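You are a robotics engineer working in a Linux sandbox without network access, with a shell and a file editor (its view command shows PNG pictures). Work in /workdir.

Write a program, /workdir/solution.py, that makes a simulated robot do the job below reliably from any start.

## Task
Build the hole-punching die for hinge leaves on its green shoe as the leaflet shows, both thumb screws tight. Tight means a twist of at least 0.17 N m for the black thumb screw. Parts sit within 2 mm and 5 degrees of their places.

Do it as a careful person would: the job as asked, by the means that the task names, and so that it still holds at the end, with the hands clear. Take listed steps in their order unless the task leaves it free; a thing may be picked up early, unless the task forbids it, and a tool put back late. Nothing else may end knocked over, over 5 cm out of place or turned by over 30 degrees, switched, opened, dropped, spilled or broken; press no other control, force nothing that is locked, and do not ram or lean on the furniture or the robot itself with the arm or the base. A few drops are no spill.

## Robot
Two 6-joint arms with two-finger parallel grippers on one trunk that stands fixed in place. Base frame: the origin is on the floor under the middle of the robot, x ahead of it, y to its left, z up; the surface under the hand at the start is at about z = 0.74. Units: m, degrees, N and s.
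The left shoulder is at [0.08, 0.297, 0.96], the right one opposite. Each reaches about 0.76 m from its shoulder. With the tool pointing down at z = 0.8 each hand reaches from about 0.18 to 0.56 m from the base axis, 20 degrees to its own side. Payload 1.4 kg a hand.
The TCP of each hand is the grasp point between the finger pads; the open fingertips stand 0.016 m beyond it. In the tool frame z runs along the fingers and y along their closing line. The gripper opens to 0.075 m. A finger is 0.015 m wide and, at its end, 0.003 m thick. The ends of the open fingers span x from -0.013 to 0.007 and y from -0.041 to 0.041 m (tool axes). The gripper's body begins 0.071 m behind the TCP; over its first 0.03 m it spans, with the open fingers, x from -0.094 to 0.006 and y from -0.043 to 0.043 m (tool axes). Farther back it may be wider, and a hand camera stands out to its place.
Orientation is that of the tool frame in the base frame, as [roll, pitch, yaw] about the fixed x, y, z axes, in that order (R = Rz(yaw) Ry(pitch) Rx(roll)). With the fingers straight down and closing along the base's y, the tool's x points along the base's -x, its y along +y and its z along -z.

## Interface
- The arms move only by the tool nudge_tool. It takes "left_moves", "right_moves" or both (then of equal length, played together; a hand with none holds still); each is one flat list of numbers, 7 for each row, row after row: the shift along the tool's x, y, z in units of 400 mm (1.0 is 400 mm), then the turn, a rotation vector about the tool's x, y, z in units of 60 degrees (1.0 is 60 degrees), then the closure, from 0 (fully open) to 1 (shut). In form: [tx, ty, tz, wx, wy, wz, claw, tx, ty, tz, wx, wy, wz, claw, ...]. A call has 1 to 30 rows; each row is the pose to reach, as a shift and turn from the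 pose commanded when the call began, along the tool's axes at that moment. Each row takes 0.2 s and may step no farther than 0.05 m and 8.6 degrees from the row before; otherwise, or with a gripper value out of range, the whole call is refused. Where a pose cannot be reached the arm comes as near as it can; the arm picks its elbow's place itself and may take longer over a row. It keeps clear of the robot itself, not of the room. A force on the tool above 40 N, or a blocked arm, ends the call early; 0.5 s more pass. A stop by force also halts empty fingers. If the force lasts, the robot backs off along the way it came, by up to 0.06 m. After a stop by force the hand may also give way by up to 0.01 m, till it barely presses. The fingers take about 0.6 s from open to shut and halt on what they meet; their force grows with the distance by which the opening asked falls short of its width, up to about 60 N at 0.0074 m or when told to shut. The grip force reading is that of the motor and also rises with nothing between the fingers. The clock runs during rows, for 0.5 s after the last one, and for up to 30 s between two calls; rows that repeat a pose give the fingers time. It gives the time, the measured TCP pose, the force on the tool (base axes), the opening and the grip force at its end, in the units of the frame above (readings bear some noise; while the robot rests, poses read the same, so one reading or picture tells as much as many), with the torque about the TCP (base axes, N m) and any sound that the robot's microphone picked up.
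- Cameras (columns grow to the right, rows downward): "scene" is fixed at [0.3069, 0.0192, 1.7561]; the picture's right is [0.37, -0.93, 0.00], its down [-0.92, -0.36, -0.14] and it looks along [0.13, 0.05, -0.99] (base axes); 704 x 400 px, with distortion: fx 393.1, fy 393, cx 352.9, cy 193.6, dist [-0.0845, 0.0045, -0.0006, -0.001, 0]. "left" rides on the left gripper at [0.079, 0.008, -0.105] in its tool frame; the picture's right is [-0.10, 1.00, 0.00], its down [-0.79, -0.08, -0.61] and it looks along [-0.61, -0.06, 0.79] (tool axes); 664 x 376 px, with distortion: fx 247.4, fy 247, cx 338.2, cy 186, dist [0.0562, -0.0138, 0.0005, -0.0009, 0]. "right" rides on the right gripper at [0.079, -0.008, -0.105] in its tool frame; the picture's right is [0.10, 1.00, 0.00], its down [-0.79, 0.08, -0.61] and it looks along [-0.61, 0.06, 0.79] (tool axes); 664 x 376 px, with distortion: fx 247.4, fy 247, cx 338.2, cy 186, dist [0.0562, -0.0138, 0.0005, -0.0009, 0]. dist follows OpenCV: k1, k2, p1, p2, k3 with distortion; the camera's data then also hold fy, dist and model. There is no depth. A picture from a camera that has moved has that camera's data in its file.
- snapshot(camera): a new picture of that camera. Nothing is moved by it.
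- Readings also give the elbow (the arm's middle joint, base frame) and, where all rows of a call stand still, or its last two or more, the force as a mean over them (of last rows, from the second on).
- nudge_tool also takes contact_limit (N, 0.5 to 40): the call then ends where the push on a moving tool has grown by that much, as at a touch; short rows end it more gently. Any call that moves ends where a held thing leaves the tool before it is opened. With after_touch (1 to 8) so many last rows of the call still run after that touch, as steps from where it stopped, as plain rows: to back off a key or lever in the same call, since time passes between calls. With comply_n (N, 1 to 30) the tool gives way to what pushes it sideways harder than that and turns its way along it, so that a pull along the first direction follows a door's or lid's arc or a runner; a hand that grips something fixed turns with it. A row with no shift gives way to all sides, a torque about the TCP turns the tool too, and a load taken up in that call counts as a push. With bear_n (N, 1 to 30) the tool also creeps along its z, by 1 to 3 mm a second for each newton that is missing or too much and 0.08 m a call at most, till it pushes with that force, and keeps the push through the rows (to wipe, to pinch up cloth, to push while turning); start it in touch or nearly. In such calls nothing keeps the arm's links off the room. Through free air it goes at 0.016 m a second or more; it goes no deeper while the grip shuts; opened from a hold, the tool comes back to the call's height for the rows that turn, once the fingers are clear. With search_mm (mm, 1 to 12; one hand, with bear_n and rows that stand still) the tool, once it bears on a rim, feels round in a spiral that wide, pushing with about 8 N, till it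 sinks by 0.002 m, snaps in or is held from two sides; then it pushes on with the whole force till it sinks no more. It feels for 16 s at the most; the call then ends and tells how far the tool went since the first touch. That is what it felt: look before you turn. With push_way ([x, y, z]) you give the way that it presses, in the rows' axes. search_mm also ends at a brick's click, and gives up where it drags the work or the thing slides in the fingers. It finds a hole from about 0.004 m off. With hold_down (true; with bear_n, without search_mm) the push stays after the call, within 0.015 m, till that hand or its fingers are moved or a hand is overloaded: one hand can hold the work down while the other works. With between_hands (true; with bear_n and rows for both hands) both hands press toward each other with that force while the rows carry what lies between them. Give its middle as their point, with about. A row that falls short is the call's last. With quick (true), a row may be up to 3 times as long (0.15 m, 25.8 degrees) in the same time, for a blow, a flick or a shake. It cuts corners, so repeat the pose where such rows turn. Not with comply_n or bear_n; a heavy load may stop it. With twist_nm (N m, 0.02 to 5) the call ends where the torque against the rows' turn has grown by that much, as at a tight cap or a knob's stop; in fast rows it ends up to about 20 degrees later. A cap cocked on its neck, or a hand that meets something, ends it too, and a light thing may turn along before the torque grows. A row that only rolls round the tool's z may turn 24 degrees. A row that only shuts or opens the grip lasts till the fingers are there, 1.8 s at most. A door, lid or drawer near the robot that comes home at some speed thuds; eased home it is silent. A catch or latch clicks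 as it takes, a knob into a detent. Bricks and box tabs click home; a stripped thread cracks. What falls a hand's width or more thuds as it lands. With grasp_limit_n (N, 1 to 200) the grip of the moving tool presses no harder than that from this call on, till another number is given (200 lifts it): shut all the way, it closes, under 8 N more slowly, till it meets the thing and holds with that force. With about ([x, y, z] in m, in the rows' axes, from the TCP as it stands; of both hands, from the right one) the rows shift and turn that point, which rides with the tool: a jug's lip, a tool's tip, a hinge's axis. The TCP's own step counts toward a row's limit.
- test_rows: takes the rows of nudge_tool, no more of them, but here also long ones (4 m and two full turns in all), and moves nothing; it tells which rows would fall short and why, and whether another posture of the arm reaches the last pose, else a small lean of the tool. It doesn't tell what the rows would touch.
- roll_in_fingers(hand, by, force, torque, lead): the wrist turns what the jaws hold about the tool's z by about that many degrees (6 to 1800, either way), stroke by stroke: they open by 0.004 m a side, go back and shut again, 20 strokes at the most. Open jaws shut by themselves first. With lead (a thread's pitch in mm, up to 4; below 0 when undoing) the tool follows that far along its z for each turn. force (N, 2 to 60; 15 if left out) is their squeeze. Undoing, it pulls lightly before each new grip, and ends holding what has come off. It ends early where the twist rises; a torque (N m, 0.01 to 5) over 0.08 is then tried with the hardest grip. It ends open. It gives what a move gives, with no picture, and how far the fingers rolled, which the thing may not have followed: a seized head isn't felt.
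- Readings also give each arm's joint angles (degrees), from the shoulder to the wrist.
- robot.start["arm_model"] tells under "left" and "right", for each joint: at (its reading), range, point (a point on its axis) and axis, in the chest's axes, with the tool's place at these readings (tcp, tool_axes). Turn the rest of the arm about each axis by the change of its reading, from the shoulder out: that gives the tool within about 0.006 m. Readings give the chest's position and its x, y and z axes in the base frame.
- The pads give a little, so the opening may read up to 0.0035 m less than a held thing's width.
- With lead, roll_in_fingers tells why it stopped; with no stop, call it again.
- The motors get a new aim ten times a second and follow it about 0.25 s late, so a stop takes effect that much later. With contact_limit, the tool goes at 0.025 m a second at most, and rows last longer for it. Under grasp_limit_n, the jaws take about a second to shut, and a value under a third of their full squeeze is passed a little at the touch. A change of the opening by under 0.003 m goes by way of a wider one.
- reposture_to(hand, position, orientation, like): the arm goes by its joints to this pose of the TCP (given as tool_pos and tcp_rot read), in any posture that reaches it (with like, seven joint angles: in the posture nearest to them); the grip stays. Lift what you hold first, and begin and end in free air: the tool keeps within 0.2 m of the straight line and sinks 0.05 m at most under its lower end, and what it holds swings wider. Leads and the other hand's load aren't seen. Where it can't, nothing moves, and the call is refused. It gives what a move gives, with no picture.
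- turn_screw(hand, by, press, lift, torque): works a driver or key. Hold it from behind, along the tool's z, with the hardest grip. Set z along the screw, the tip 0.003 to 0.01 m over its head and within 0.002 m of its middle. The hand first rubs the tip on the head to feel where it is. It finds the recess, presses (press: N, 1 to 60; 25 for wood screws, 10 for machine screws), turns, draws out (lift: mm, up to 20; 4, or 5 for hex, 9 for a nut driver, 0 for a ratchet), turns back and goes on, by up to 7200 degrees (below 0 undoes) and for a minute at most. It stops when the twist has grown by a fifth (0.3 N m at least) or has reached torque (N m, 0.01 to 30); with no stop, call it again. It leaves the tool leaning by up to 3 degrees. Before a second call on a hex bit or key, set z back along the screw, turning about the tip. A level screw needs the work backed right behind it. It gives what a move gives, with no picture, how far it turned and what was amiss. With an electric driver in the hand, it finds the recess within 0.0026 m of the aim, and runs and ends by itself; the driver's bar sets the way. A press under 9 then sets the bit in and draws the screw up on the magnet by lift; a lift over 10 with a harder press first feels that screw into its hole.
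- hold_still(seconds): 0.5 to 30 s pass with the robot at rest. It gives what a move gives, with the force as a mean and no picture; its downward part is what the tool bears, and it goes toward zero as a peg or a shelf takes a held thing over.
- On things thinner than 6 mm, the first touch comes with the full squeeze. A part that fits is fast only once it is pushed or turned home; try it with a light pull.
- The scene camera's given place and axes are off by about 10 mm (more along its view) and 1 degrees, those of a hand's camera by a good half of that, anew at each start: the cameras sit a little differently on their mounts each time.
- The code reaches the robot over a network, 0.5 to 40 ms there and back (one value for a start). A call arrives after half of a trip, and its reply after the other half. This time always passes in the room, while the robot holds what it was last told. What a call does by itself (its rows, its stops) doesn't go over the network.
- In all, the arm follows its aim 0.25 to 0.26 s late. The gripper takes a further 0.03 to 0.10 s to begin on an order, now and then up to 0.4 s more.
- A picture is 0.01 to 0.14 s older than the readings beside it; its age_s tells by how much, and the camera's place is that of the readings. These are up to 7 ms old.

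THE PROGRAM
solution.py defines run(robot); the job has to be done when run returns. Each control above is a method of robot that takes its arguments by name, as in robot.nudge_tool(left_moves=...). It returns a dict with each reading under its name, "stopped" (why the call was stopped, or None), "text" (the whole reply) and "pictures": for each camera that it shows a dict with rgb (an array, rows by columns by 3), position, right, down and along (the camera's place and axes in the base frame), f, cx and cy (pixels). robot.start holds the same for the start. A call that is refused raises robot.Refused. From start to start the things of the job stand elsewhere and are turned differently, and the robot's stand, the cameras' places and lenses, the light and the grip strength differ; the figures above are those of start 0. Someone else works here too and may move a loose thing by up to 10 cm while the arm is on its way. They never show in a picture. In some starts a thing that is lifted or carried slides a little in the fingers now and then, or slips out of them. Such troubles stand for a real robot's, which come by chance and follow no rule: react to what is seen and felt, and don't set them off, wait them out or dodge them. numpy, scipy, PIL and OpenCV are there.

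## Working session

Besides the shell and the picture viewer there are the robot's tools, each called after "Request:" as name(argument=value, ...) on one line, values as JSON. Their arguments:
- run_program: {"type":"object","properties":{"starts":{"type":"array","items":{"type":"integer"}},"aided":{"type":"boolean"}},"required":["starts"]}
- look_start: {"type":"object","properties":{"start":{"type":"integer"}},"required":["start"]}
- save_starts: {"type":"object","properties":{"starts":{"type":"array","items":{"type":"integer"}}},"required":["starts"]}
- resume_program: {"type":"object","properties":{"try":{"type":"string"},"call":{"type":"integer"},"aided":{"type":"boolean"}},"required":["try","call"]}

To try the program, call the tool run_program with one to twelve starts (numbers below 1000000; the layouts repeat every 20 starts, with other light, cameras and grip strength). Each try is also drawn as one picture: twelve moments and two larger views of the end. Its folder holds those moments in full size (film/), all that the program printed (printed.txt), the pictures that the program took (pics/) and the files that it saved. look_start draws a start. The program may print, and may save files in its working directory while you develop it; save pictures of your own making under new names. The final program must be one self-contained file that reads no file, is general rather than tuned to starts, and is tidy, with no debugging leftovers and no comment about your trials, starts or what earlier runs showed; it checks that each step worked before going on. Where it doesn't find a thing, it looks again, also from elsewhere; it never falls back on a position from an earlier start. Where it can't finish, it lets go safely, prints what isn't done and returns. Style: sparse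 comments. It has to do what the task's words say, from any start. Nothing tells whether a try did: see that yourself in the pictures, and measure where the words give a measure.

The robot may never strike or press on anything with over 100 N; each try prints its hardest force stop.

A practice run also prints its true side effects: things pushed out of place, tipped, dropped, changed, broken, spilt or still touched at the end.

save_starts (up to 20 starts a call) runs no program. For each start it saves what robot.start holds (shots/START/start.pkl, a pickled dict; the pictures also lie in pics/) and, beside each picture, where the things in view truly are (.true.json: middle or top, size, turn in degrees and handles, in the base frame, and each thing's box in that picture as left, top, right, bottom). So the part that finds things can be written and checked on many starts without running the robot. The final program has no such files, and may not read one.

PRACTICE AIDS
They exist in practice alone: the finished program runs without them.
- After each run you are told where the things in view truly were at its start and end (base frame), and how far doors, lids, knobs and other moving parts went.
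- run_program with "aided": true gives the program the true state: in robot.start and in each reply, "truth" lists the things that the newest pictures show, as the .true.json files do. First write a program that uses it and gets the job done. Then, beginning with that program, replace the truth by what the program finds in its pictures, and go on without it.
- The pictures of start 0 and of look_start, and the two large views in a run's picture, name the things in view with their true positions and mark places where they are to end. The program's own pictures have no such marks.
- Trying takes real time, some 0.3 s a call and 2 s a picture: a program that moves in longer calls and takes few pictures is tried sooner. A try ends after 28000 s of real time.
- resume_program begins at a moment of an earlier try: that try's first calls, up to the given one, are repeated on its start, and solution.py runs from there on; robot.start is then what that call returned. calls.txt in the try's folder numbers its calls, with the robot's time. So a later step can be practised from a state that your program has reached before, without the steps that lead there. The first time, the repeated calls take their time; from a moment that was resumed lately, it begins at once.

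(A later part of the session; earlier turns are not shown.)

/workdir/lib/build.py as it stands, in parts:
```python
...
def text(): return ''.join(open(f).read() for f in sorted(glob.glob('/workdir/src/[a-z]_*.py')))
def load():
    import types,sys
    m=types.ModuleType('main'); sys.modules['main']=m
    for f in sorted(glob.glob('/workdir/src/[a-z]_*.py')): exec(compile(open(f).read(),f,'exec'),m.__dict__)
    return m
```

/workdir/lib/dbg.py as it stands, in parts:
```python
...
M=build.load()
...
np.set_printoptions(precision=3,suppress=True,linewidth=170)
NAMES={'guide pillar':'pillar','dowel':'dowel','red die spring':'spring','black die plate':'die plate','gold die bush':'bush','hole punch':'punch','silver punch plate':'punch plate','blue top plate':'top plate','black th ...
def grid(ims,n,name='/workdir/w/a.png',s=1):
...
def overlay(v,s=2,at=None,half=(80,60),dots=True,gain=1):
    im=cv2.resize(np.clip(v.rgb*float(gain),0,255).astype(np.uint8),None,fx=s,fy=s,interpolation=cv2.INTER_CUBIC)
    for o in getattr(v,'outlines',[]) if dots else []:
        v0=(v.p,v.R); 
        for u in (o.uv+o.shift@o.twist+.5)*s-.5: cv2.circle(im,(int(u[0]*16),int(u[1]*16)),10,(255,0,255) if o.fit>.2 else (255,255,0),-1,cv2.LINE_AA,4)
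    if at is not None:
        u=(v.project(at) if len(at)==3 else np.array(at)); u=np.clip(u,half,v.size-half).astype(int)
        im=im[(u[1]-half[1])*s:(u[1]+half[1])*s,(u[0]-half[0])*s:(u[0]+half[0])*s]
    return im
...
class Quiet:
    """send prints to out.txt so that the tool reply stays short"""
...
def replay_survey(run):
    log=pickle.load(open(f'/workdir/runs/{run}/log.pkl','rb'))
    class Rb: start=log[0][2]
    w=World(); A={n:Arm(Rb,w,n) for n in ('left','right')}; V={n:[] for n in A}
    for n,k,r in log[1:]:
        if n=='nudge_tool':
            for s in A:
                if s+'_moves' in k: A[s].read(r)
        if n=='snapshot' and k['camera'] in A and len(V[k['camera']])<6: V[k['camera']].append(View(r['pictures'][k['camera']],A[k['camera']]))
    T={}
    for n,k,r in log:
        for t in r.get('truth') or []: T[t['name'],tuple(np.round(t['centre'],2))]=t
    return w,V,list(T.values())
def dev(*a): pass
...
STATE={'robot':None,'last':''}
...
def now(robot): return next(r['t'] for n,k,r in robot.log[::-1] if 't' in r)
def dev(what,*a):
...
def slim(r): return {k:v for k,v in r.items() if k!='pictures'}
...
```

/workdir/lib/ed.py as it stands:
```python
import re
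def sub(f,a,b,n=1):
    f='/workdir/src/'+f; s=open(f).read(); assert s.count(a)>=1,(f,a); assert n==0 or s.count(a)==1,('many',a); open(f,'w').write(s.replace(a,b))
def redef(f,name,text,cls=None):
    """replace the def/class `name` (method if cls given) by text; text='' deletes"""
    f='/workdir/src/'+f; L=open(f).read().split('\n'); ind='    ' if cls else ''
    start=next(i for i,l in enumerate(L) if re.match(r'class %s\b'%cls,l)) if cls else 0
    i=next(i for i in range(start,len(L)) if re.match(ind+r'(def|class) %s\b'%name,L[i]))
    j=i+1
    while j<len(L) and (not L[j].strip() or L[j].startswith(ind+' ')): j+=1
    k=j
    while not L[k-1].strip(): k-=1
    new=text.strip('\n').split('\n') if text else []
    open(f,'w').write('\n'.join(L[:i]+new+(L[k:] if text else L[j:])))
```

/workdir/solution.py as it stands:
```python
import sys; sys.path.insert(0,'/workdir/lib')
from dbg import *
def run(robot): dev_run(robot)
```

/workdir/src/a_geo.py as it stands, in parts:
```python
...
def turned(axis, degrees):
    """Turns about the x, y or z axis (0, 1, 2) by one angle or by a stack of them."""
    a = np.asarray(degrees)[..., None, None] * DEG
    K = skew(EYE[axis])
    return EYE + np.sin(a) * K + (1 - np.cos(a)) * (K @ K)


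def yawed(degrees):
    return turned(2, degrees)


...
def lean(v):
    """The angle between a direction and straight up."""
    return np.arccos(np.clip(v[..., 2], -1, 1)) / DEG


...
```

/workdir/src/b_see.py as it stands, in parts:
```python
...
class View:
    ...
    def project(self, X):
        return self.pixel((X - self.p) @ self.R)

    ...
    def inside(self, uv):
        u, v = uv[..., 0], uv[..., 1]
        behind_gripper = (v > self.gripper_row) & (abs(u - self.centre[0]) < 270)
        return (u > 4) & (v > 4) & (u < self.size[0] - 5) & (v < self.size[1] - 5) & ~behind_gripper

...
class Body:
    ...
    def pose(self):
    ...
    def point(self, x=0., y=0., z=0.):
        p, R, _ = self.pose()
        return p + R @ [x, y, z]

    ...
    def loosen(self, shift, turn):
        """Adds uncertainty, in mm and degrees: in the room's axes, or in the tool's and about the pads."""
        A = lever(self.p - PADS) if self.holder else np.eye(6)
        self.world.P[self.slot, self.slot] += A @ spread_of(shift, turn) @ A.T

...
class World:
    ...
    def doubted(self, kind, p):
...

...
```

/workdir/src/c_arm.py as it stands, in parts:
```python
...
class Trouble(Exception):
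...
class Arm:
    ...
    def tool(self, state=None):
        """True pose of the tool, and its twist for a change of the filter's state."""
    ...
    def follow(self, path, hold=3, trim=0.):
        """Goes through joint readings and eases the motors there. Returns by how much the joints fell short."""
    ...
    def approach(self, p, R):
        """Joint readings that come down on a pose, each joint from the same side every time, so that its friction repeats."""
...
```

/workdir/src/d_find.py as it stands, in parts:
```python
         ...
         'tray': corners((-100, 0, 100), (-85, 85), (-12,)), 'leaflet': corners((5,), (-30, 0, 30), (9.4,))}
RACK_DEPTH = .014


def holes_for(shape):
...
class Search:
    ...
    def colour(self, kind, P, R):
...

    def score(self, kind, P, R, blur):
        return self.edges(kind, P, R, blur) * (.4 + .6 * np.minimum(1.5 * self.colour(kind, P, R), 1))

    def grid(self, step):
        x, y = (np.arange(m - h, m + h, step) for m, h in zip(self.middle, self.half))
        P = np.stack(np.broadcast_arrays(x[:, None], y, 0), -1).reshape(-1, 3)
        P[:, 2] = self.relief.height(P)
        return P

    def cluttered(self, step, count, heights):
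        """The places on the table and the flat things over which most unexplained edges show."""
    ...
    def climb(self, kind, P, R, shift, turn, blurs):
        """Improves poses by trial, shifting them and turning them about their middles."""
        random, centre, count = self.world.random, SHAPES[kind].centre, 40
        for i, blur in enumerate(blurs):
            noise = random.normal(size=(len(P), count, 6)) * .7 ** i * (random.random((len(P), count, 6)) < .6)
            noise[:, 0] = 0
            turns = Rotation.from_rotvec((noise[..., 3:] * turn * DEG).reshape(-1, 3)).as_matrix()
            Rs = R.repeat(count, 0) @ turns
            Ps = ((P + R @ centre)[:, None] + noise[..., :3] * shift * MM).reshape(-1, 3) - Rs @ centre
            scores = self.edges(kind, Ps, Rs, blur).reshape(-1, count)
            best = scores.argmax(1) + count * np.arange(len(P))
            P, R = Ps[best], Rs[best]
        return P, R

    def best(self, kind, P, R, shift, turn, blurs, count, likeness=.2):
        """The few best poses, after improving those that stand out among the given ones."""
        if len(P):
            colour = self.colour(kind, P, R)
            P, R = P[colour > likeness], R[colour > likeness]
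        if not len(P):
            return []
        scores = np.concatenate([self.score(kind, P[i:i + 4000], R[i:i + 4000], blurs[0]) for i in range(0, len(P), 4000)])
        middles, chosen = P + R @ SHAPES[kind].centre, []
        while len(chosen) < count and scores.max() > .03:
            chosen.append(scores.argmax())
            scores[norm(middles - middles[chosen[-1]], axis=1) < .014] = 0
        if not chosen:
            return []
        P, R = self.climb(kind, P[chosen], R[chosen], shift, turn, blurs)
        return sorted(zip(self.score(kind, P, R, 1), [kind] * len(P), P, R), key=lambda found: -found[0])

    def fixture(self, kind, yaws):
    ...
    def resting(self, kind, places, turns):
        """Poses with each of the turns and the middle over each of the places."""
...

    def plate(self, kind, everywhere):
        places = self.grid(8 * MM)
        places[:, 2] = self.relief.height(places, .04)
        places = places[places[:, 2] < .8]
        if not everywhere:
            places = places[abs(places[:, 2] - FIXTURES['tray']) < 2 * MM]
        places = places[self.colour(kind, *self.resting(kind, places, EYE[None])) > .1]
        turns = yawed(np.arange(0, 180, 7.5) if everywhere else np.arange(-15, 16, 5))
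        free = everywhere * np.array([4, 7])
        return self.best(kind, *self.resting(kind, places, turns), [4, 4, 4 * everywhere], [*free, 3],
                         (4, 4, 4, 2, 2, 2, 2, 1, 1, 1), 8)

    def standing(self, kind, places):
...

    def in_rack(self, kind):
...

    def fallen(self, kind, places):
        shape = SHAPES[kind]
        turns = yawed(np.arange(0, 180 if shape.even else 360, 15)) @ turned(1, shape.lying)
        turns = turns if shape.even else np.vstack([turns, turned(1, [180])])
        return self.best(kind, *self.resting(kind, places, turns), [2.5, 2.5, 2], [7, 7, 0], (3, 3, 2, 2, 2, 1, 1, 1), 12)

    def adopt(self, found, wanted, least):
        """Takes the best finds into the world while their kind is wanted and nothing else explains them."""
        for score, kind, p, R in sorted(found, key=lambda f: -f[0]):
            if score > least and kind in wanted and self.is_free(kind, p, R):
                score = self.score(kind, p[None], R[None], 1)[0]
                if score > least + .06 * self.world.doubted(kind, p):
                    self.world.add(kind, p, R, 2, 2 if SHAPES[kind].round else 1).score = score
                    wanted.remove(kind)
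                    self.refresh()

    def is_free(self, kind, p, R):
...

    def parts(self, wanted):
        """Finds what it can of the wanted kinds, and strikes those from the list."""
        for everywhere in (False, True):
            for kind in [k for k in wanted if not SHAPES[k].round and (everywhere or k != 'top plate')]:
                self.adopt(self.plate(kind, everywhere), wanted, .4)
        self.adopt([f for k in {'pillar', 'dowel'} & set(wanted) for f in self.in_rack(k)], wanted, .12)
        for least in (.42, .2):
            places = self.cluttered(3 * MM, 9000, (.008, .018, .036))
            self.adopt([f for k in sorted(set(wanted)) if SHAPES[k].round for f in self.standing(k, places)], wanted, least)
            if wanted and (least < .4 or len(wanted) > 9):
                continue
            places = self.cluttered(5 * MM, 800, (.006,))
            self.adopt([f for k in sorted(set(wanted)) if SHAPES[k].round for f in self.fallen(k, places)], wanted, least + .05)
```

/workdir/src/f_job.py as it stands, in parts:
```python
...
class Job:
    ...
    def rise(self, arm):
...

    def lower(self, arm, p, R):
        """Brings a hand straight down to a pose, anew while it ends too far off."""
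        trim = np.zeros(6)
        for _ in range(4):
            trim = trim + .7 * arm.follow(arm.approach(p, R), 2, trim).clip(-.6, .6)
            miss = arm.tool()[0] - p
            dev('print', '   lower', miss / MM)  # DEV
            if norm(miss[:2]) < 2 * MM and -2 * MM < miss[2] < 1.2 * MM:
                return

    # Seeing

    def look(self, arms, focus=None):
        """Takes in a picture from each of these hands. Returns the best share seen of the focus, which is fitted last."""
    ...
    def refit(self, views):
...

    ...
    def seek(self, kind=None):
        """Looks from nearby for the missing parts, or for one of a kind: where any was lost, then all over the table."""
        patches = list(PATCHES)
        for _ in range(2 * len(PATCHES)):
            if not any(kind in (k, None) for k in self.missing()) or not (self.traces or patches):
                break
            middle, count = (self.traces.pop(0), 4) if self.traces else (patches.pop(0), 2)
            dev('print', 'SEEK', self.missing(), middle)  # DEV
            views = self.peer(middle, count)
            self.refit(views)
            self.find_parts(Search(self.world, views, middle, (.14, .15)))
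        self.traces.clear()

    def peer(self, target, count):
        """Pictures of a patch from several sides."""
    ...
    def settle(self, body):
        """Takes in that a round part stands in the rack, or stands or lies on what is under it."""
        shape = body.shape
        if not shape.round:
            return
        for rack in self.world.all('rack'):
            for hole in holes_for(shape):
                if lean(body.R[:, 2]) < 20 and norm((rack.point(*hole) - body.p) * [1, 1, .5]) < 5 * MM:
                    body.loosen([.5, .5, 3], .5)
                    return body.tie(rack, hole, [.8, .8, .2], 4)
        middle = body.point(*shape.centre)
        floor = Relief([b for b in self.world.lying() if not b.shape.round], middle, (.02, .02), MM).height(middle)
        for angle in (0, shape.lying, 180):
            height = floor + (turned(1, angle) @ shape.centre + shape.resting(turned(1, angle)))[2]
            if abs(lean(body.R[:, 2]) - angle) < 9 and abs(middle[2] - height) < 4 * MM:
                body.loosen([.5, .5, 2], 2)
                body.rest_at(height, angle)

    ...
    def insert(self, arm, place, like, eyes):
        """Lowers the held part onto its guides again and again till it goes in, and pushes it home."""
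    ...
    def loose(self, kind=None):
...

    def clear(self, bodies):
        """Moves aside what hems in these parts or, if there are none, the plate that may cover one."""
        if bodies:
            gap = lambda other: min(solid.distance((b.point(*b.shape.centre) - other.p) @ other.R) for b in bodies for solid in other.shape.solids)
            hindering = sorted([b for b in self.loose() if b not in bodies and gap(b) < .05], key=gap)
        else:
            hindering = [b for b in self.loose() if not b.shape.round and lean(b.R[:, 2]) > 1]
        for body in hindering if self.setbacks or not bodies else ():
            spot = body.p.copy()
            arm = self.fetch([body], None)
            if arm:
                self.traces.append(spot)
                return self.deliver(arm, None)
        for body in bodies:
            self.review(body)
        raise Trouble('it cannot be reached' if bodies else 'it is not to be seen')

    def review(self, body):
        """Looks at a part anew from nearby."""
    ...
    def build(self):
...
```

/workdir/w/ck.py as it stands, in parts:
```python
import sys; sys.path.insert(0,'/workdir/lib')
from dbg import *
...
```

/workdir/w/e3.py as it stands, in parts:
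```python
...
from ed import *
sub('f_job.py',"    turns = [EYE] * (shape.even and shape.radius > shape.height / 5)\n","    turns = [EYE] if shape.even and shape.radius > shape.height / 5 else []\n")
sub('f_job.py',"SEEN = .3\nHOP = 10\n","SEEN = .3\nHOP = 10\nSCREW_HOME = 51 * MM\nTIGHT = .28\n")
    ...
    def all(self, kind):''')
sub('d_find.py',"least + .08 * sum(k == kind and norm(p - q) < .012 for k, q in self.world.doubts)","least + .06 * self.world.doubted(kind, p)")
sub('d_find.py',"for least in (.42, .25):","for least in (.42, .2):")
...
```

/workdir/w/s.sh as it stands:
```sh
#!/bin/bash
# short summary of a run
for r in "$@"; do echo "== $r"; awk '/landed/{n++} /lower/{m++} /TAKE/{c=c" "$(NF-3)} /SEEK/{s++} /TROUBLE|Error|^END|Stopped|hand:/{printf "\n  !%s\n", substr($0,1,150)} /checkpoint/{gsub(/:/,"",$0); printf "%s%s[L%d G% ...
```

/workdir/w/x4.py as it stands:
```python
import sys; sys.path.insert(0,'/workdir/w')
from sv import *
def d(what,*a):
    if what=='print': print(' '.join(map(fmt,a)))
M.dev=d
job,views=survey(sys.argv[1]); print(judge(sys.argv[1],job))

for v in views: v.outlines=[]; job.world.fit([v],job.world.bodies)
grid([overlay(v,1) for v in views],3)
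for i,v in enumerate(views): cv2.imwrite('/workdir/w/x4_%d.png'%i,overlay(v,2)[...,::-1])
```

```bash
cd /workdir; python - <<'E'
import sys; sys.path.insert(0,'/workdir/lib')
from ed import *
f='d_find.py'
redef(f,'score','''
    def score(self, kind, P, R, blur):
        """Edges and colour together. A lying part does not count where its edges run on to both sides."""
        edges, shape = self.edges(kind, P, R, blur), SHAPES[kind]
        if shape.round and (abs(R[:, 2, 2]) < .5).any():
            ahead = R[..., 2] * [1, 1, 0] * shape.height * (abs(R[:, 2, 2, None]) < .5)
            beyond = np.minimum(self.edges(kind, P + ahead, R, blur), self.edges(kind, P - ahead, R, blur))
            edges -= np.maximum(beyond, 0) * ahead.any(1)
        return edges * (.4 + .6 * np.minimum(1.5 * self.colour(kind, P, R), 1))
''','Search')
sub(f,"""        \"\"\"Improves poses by trial, shifting them and turning them about their middles.\"\"\"""","""        \"\"\"Improves poses by trial, shifting them and turning them about their middles. Returns them as finds, best first.\"\"\"""")
sub(f,"""            P, R = Ps[best], Rs[best]
        return P, R
""","""            P, R = Ps[best], Rs[best]
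        return sorted(zip(self.score(kind, P, R, 1), [kind] * len(P), P, R), key=lambda found: -found[0])
""")
sub(f,"""        if not chosen:
            return []
        P, R = self.climb(kind, P[chosen], R[chosen], shift, turn, blurs)
        return sorted(zip(self.score(kind, P, R, 1), [kind] * len(P), P, R), key=lambda found: -found[0])
""","""        return self.climb(kind, P[chosen], R[chosen], shift, turn, blurs) if chosen else []
""")
sub(f,"""        return self.best(kind, *self.resting(kind, places, turns), [4, 4, 4 * everywhere], [*free, 3],
                         (4, 4, 4, 2, 2, 2, 2, 1, 1, 1), 8)
""","""        found = self.best(kind, *self.resting(kind, places, turns), [4, 4, 4 * everywhere], [*free, 3],
                          (4, 4, 4, 2, 2, 2, 2, 1, 1, 1), 8)
        if everywhere and found:
            p, R, centre = *found[0][2:], SHAPES[kind].centre
            rolled = R @ turned(1, np.arange(-28, 29, 7))
            found += self.climb(kind, p + (R - rolled) @ centre, rolled, 2, [1.5, 4, 1], (2, 2, 2, 1, 1, 1))
        return found
""")
sub(f,"[2.5, 2.5, 2], [7, 7, 0], (3, 3, 2, 2, 2, 1, 1, 1), 12)","[2.5, 2.5, 1], [7, 2.5, 0], (3, 3, 2, 2, 2, 1, 1, 1), 12)")
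sub(f,"x, y = (np.arange(m - h, m + h, step) for m, h in zip(self.middle, self.half))","x, y = (np.arange(m - h, m + h, step) for m, h in zip(self.middle, self.half))\n        x = x[x > TABLE_EDGE]")
sub(f,"RACK_DEPTH = .014\n","RACK_DEPTH = .014\nTABLE_EDGE = .17\n")
redef(f,'parts','''
    def parts(self, wanted):
        """Finds what it can of the wanted kinds, and strikes those from the list."""
        for everywhere in (False, True):
            for kind in [k for k in wanted if not SHAPES[k].round and (everywhere or k != 'top plate')]:
                self.adopt(self.plate(kind, everywhere), wanted, .4)
        self.adopt([f for k in sorted({'pillar', 'dowel'} & set(wanted)) for f in self.in_rack(k)], wanted, .12)
        for least in (.42, .3, .2):
            kinds = sorted({k for k in wanted if SHAPES[k].round})
            places = self.cluttered(3 * MM, 9000, (.008, .018, .036))
            found = [f for k in kinds for f in self.standing(k, places)]
            if least < .4 or len(wanted) < 4:
                places = self.cluttered(5 * MM, 800, (.006,))
                found += [f for k in kinds for f in self.fallen(k, places)]
            self.adopt(found, wanted, least)
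''','Search')
sub(f,"""        for score, kind, p, R in sorted(found, key=lambda f: -f[0]):
            if score > least and kind in wanted and self.is_free(kind, p, R):
                score = self.score(kind, p[None], R[None], 1)[0]
                if score > least + .06 * self.world.doubted(kind, p):
""","""        handicap = lambda kind, p, R: .06 * (self.world.doubted(kind, p) + (R[2, 2] < .5))
        for score, kind, p, R in sorted(found, key=lambda f: handicap(*f[1:]) - f[0]):
            if score > least and kind in wanted and self.is_free(kind, p, R):
                score = self.score(kind, p[None], R[None], 1)[0]
                if score > least + handicap(kind, p, R):
""")
f='f_job.py'
sub(f,"if abs(lean(body.R[:, 2]) - angle) < 9 and","if abs(lean(body.R[:, 2]) - angle) < (16 if angle % 180 else 9) and")
sub(f,"norm((rack.point(*hole) - body.p) * [1, 1, .5]) < 5 * MM:\n                    body.loosen([.5, .5, 3], .5)","norm((rack.point(*hole) - body.p) * [1, 1, .3]) < 6 * MM:\n                    body.loosen([.5, .5, 8], .5)")
sub(f,"""            views = self.peer(middle, count)
            self.refit(views)
""","""            views = self.peer(middle, count)
            self.world.all('rack')[0].loosen([1, 1, 0], 0)
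            self.refit(views)
""")
sub(f,"""        for body in bodies:
            self.review(body)
""","""        for body in bodies:
            self.review(body)
        self.setbacks += 3 * (not bodies)
""")
redef(f,'lower','''
    def lower(self, arm, p, R):
        """Brings a hand straight down to a pose, anew while it ends too far off."""
        trim = np.zeros(6)
        for slack in np.array([0, 0, .3, .6, 1, 1.5]) * MM:
            trim = trim + .5 * arm.follow(arm.approach(p, R), 2, trim).clip(-.6, .6)
            miss = arm.tool()[0] - p
            dev('print', '   lower', miss / MM)  # DEV
            if norm(miss[:2]) < 2 * MM + slack and -2 * MM - slack < miss[2] < 1.2 * MM + slack:
                return
        self.rise(arm)
        raise Trouble('the hand does not get down to the part')
''','Job')
E
time python w/sv.py 023_start18 023_start19 023_start1 023_start13 017_start38 016_start1 016_start17 023_start4
```

```text
start18 r[-20 281] t[ -10 -270] l[228  -4] (screw) ~punch[ 1.  8. -0.]0 traces 0 35s
start19 r[-20 281] t[ -11 -270] l[215 -58] -dowel[0.485, 0.32] traces 1 40s
start1 r[-19 282] t[ -11 -270] l[ 206 -132] (screw) ~spring[ 4.  3. -1.]0 traces 0 38s
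start13 r[-20 282] t[ -10 -270] l[199 -77] (screw) traces 0 29s
start38 r[-20 281] t[ -10 -270] l[228  -4] (screw) traces 0 33s
start1 r[-19 282] t[ -10 -270] l[ 206 -132] (screw) traces 0 42s
start17 r[-19 281] t[ -11 -270] l[197 -83] (screw) -pillar[0.535, 0.43] -dowel[0.535, 0.32] -dowel[0.535, 0.275] -punch[0.634, 0.251] -punch[0.738, 0.294] -punch[0.632, 0.363] traces 6 41s
start4 r[-19 281] t[ -10 -270] l[203  78] (screw) -bush[0.706, -0.126] traces 1 44s
real	2m39.687s
user	4m48.427s
sys	0m8.170s
```

```bash
cd /workdir; cat >> w/x4.py <<'E'
if len(sys.argv)>2:
    at=np.array(eval(sys.argv[2])); b=min(job.loose(),key=lambda b:norm(b.point(*b.shape.centre)-at)); m=b.point(*b.shape.centre); print(b.p,b.R[:,2])
    grid([overlay(v,5,m,(40,30),d) for v in views if v.inside(v.project(m)) and norm(v.p-m)<.45 for d in (0,1)],4)
E
python w/x4.py 023_start18 "(.433,.124,.745)" | tail -8
```

```text
 found bush [0.508 0.071 0.74 ] lean 2.6 0.52 [0.75 0.78 0.81]
 found bush [0.52  0.146 0.74 ] lean 3.1 0.51 [0.75 0.79 0.80]
 found screw [0.258 0.099 0.741] lean 2.1 0.44 [0.63 0.64 0.74]
 found screw [0.255 0.153 0.741] lean 1.8 0.41 [0.55 0.63 0.66]
 found punch [0.346 0.133 0.74 ] lean 1.7 0.36 [0.56 0.59 0.68]
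 found punch [0.43  0.12  0.744] lean 90.8 0.42 [0.41 0.44 0.51]
start18 r[-20 281] t[ -10 -270] l[228  -4] (screw) ~punch[ 1.  8. -0.]0 traces 0
[0.43  0.121 0.743] [0.055 0.995 0.085]
```

View /workdir/w/a.png

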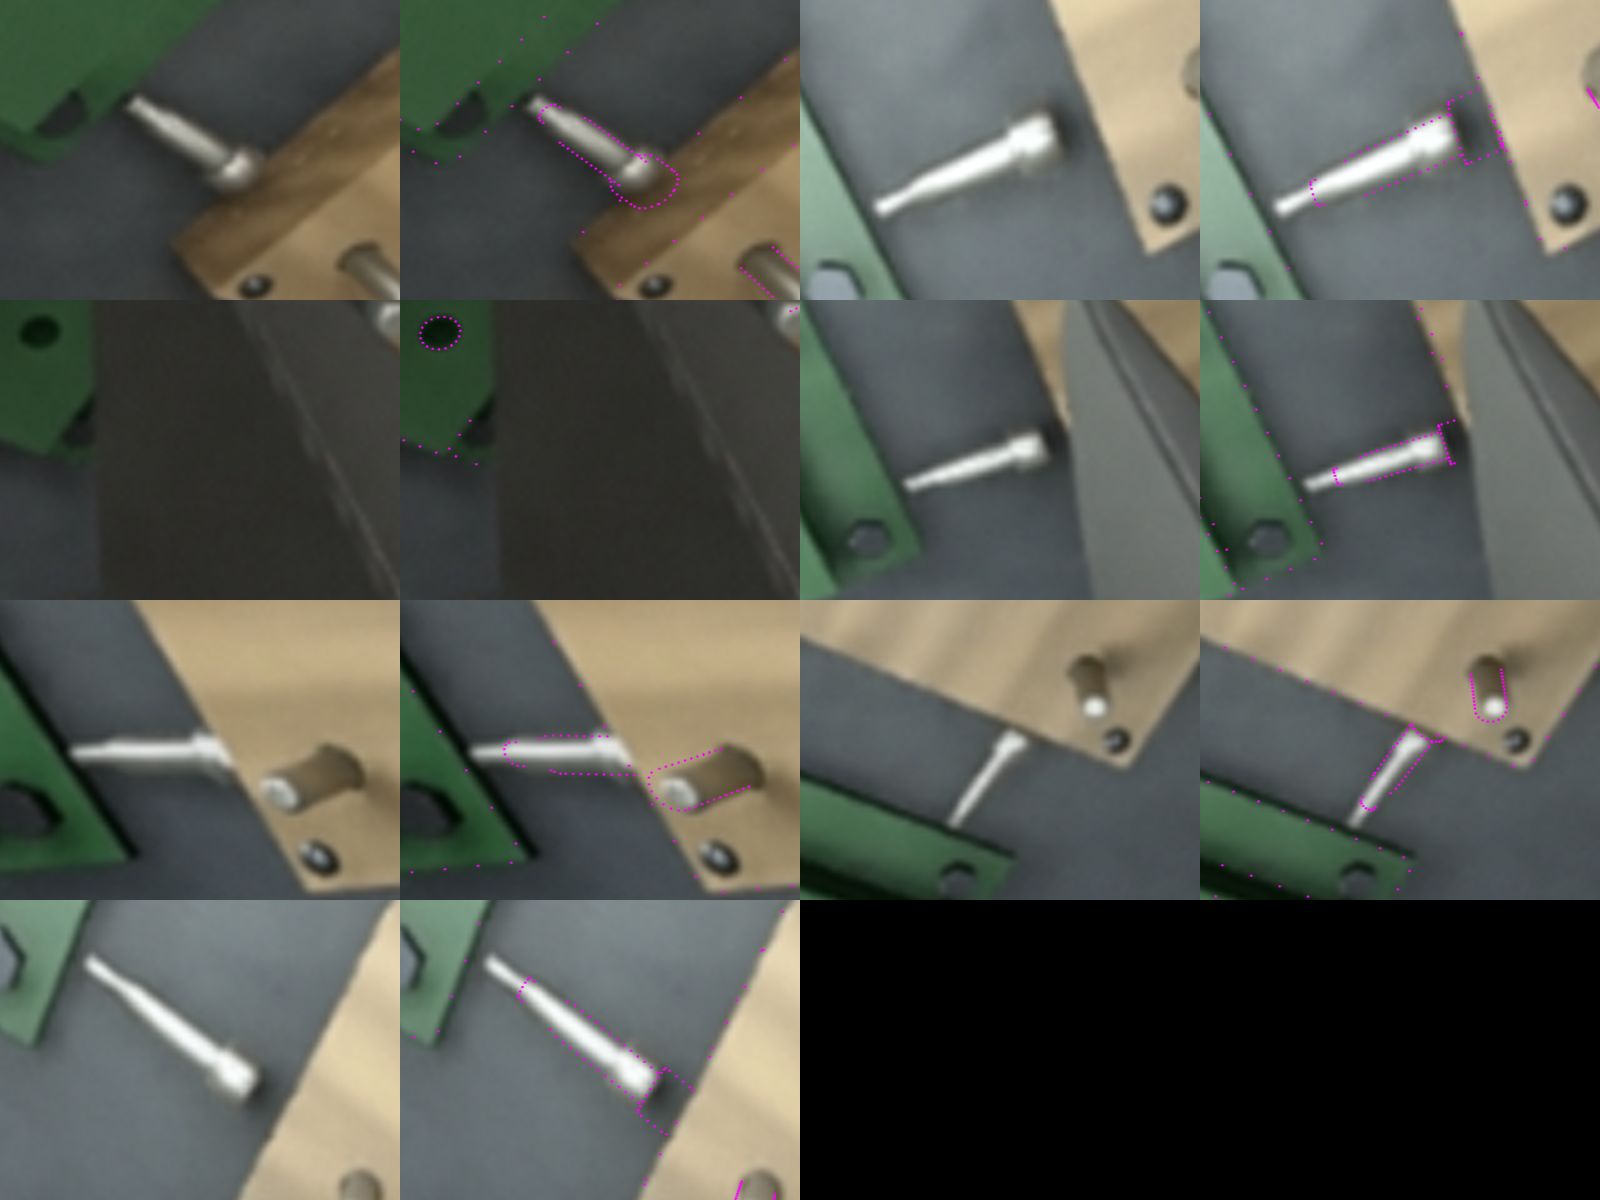

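```bash
cd /workdir; python - <<'E'
import sys; sys.path.insert(0,'/workdir/lib')
from ed import *
f='d_find.py'
sub(f,"""        found = self.best(kind, *self.resting(kind, places, turns), [4, 4, 4 * everywhere], [*free, 3],
                          (4, 4, 4, 2, 2, 2, 2, 1, 1, 1), 8)
        if everywhere and found:
            p, R, centre = *found[0][2:], SHAPES[kind].centre
            rolled = R @ turned(1, np.arange(-28, 29, 7))
            found += self.climb(kind, p + (R - rolled) @ centre, rolled, 2, [1.5, 4, 1], (2, 2, 2, 1, 1, 1))
        return found
""","""        return self.best(kind, *self.resting(kind, places, turns), [4, 4, 4 * everywhere], [*free, 3],
                         (4, 4, 4, 2, 2, 2, 2, 1, 1, 1), 8)
""")
sub(f,"""                score = self.score(kind, p[None], R[None], 1)[0]
""","""                score, _, p, R = self.rethink(kind, p, R)
""")
sub(f,"    def adopt(self","""    def rethink(self, kind, p, R):
        \"\"\"The best of the poses that are easily taken for one another: a plate rolled, a lying part slid or reversed.\"\"\"
        centre, blurs = SHAPES[kind].centre, (2, 2, 2, 1, 1, 1)
        if not SHAPES[kind].round:
            turns = R @ turned(1, np.arange(-28, 29, 7))
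            return self.climb(kind, p + (R - turns) @ centre, turns, 2, [1.5, 4, 1], blurs)[0]
        if abs(R[2, 2]) > .5:
            return self.score(kind, p[None], R[None], 1)[0], kind, p, R
        turns, slides = (yawed([0, 180]) @ R).repeat(9, 0), np.outer(np.tile(np.arange(-12, 13, 3), 2) * MM, R[:, 2] * [1, 1, 0])
        return self.climb(kind, p + (R - turns) @ centre + slides, turns, [1, 1, .8], [3, 2, 0], blurs)[0]

    def adopt(self""")
E
(python w/x4.py 023_start19 > w/o1.txt 2>&1 &  python w/x4.py 023_start18 > w/o2.txt 2>&1; wait); tail -18 w/o1.txt; tail -3 w/o2.txt
```

```text
leaflet [0.82 0.82]
 found die plate [ 0.365 -0.206  0.757] lean 0.5 0.61 [0.73 0.75 0.85]
 found punch plate [ 0.438 -0.198  0.757] lean 1.9 0.60 [0.65 0.72 0.77]
 found top plate [ 0.554 -0.192  0.757] lean 3.0 0.63 [0.77 0.81 0.82]
 found pillar [0.477 0.363 0.749] lean 0.1 0.42 [0.49 0.56 0.59]
 found pillar [0.478 0.424 0.748] lean 0.4 0.36 [0 0.46 0.51]
 found dowel [0.477 0.267 0.747] lean 3.0 0.31 [0.38 0.43 0.54]
 found dowel [0.477 0.312 0.748] lean 3.2 0.27 [0.41 0.51 0.52]
 found spring [0.544 0.139 0.741] lean 3.2 0.68 [0.71 0.77 0.83]
 found spring [0.334 0.358 0.742] lean 3.2 0.61 [0.58 0.63 0.72]
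 found bush [ 0.508 -0.052  0.74 ] lean 4.7 0.54 [0.75 0.79 0.82]
 found bush [0.53  0.193 0.74 ] lean 5.0 0.53 [0.71 0.74 0.75]
 found punch [0.28  0.097 0.741] lean 1.9 0.45 [0.57 0.61 0.67]
 found punch [0.406 0.237 0.739] lean 1.5 0.41 [0.46 0.62 0.63]
 found screw [0.271 0.236 0.742] lean 3.6 0.40 [0.51 0.53 0.61]
 found screw [0.282 0.182 0.741] lean 1.6 0.36 [0.45 0.48 0.65]
 found punch [0.578 0.305 0.74 ] lean 2.9 0.32 [0.43 0.47 0.57]
start19 r[-20 281] t[ -11 -270] l[215 -58] traces 0
 found punch [0.347 0.133 0.74 ] lean 1.7 0.39 [0.57 0.60 0.69]
 found punch [0.43  0.112 0.744] lean 88.9 0.43 [0.47 0.48 0.52]
start18 r[-20 281] t[ -10 -270] l[228  -4] (screw) traces 0
```

```bash
cd /workdir; ls runs/023_start19/pics | wc -l; ls runs/023_start19/pics | head -8;  ls runs/023_start19/pics | tail -4; grep -c snapshot runs/023_start19/calls.txt; du -sh runs/023_start19/*.pkl | sort -h | tail -2; du -sh runs/023_start19/pics; cat w/v.py; cat w/cmds.py
```

```text
1172
000_left.json
000_left.png
000_right.json
000_right.png
000_scene.json
000_scene.png
005_left.json
005_left.png
992_right.json
992_right.png
997_left.json
997_left.png
583
1.2M	runs/023_start19/ck_925.pkl
426M	runs/023_start19/log.pkl
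172M	runs/023_start19/pics
# python w/v.py RUN list | RUN i,j,k [y z | kind] [half] [scale]
import sys; sys.path.insert(0,'/workdir/lib')
from dbg import *
V=kept(sys.argv[1])
if sys.argv[2]=='list': print([v.tag for v in V]); sys.exit()
idx=[]
for s in sys.argv[2].split(','):
    if s[0]=='t':
        a,b=map(float,s[1:].split('-')); idx+=[i for i,v in enumerate(V) if a<=float(v.tag.split('t')[-1])<=b]
    else: idx.append(int(s))
opt=dict(a.split('=') for a in sys.argv[3:]); half=int(opt.get('h',60)); s=int(opt.get('s',3)); ims=[]
for i in idx:
    v=V[i]; shoe=[b for b in v.bodies if b[0]=='shoe'][0]
    if 'y' in opt: at=shoe[1]+shoe[2]@[0,float(opt['y'])*MM,float(opt.get('z',10))*MM]
    elif 'at' in opt: at=np.array(eval(opt['at']))
    elif 'tcp' in opt: at=v.tool[0]+v.tool[1]@[0,0,float(opt['tcp'])*MM]
    else: at=None
    ims.append(show(v,s if at is not None else int(opt.get('s',1)),at,(half,int(opt.get('hv',half))),opt.get('d','1')=='1',float(opt.get('g',1))))
grid(ims,int(opt.get('n',4 if at is not None else 2)))
import sys; sys.path.insert(0,'/workdir/lib')
from dbg import *
def calls(run):
    """per call: side, t, rows of joint commands, reading before, reading after, felt"""
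    out=[]; pose={}; q={}
    for n,k,r in pickle.load(open(f'/workdir/runs/{run}/log.pkl','rb')):
        for s,side in (('left',1),('right',-1)):
            if n=='reposture_to' and k['hand']==s:
                pose[s]=np.array(k['position']),Rotation.from_euler('xyz',k['orientation'],degrees=True).as_matrix()
            if n=='nudge_tool' and s+'_moves' in k and s in pose:
                m=np.reshape(k[s+'_moves'],(-1,7)); p0,R0=pose[s]
                P=p0+m[:,:3]*.4@R0.T; R=R0@Rotation.from_rotvec(m[:,3:6]*60,degrees=True).as_matrix()
                c=inverse(side,P,R); before=inverse(side,p0,R0); pose[s]=P[-1],R[-1]
                out.append(dict(side=side,t=r['t'],c=c,c0=before,q0=q[s],q=np.delete(r[s+'_joint angles'],2),f=np.array(r.get(s+'_mean force',r[s+'_wrist_force'])),w=r[s+'_grip_width'],claw=m[-1,6]))
            if s+'_joint angles' in r: q[s]=np.delete(r[s+'_joint angles'],2)
    return out
if __name__=='__main__':
    np.set_printoptions(formatter={'float':lambda x:'%5.1f'%x})
    for c in calls(sys.argv[1]):
        if float(sys.argv[2])<=c['t']<=float(sys.argv[3]):
            print('%4.0f %2d n%2d'%(c['t'],c['side'],len(c['c'])),'q',c['q'],'dq',c['q']-c['q0'],'lead',c['c'][-1]-c['q'],'F',c['f'])
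```

```bash
cd /workdir; cat >> lib/dbg.py <<'E'

NUM={}
class Cap(BaseException): pass
class Log:
    def __init__(s,robot):
        s.r=robot; s.log=[('start',{},slim(robot.start))]; s.start=robot.start; s.Refused=robot.Refused; s.truth=robot.start.get('truth'); s.n=0; s.cap=CAP
    def __getattr__(s,n):
        if n.startswith('__'): raise AttributeError(n)
        def f(**k):
            r=getattr(s.r,n)(**k); s.n+=1; s.log.append((n,k,slim(r))); s.truth=r.get('truth') or s.truth
            for c,p in (r.get('pictures') or {}).items(): NUM[id(p['rgb'])]=s.n
            if r.get('t',0)>s.cap: s.cap=1e9; raise Cap()
            return r
        return f
    def note(s,**k): s.log.append(('note',k,{}))
    def save(s): pickle.dump(s.log,open('log.pkl','wb'))
    def __getstate__(s): return {}
CAP=2600
def keep(robot,v,tag=''):
    robot.note(view=dict(tag=tag,call=NUM.get(id(v.rgb)),p=v.p,R=v.R,focal=v.focal,centre=v.centre,dist=v.dist,side=v.arm.name,tool=v.arm.tool(v.state)[:2],
        bodies=[(b.kind,)+b.pose()[:2] for b in v.arm.world.bodies],dots=[(o.body.kind,o.fit,(o.uv+o.shift@o.twist).astype(np.float32)) for o in getattr(v,'outlines',[])]))
class Kept(View):
    @property
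    def rgb(s): return s.__dict__['rgb'] if 'rgb' in s.__dict__ else cv2.imread('/workdir/runs/%s/pics/%03d_%s.png'%(s.run,s.call,s.side))[...,::-1].copy()
def kept(run):
    out=[]
    for n,k,r in pickle.load(open(f'/workdir/runs/{run}/log.pkl','rb')):
        if n=='note' and 'view' in k:
            v=Kept.__new__(Kept); v.__dict__.update(k['view']); v.run=run; v.size=np.array([664,376]); v.cache={}; out.append(v)
    return out
def checkpoint(robot,obj,label=''):
    g,obj.grasps=obj.grasps,None
    pickle.dump((robot.n,obj),open(f'ck_{robot.n}.pkl','wb')); obj.grasps=g; print(f'[checkpoint {label}: call {robot.n} t={now(robot)} cpu={time.process_time():.0f}]')
def verdict(robot,first):
    pil=min([t['centre'] for t in first if t['name']=='guide pillar'],key=lambda c:c[1]); sh=np.array([pil[0]-.03,pil[1]-.295,.762]); o=[]
    for t in robot.snapshot(camera='scene').get('truth') or []:
        k=NAMES.get(t['name'],t['name']); c=(np.array(t['centre'])-sh)/MM
        st=[s for s in STEPS if s[0]==k]
        if st: c-=[0,min(st[0][1],key=lambda y:abs(y-c[1])),(51 if k=='screw' else st[0][2])+SHAPES[k].height/2/MM]
        o.append('%s(%.0f,%.0f,%.0f%s)'%(k[:2]+'P'*('plate' in k),*c,',t%d'%t['tilt'] if t['tilt']>1 else ''))
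    print('TRUTH',' '.join(o).replace('-0','0'))
def dev_run(robot,main=None):
    import resource
    robot=Log(robot); STATE['robot']=robot; t0=time.time(); first=robot.truth
    with Quiet():
        try: (main or M.run)(robot)
        except Cap: print('Stopped: CAP')
        except Exception: traceback.print_exc(file=sys.stdout)
        if first: verdict(robot,first)
        print('END t=%.0f cpu=%.0f real=%.0f mem=%.0f'%(now(robot),time.process_time(),time.time()-t0,resource.getrusage(0).ru_maxrss/1e3))
    robot.save()
E
cat > lib/final.py <<'E'
import sys; sys.path.insert(0,'/workdir/lib'); import build,re
t=''.join(l for l in build.text().splitlines(True) if not l.rstrip().endswith('# DEV'))
assert 'dev(' not in t; compile(t,'solution.py','exec'); open('/workdir/w/final.py','w').write(t); print(len(t.splitlines()),'lines')
E
python lib/final.py; sed -i 's/TROUBLE|Error|^END|Stopped|hand:/TROUBLE|Error|^END|Stopped|hand:|^TRUTH|DROPPED/' w/s.sh; head -7 runs/023_start19/calls.txt; python - <<'E'
import pickle
log=pickle.load(open('/workdir/runs/023_start4/log.pkl','rb'))
print([(i,n) for i,(n,k,r) in enumerate([x for x in log if x[0]!='note'][:8])])
E
python -m pyflakes w/final.py 2>&1 | head; grep -n "\.score = \|\.felt" w/final.py
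```

```text
2273 lines
1 2.2 s reposture_to
2 3.8 s reposture_to
3 5.5 s nudge_tool
4 5.5 s snapshot
5 8.4 s nudge_tool
6 8.4 s snapshot
7 11.6 s nudge_tool
[(0, 'start'), (1, 'reposture_to'), (2, 'reposture_to'), (3, 'nudge_tool'), (4, 'snapshot'), (5, 'nudge_tool'), (6, 'snapshot'), (7, 'nudge_tool')]
python3.13: No module named pyflakes
1259:                    self.world.add(kind, p, R, 2, 2 if SHAPES[kind].round else 1).score = score
```

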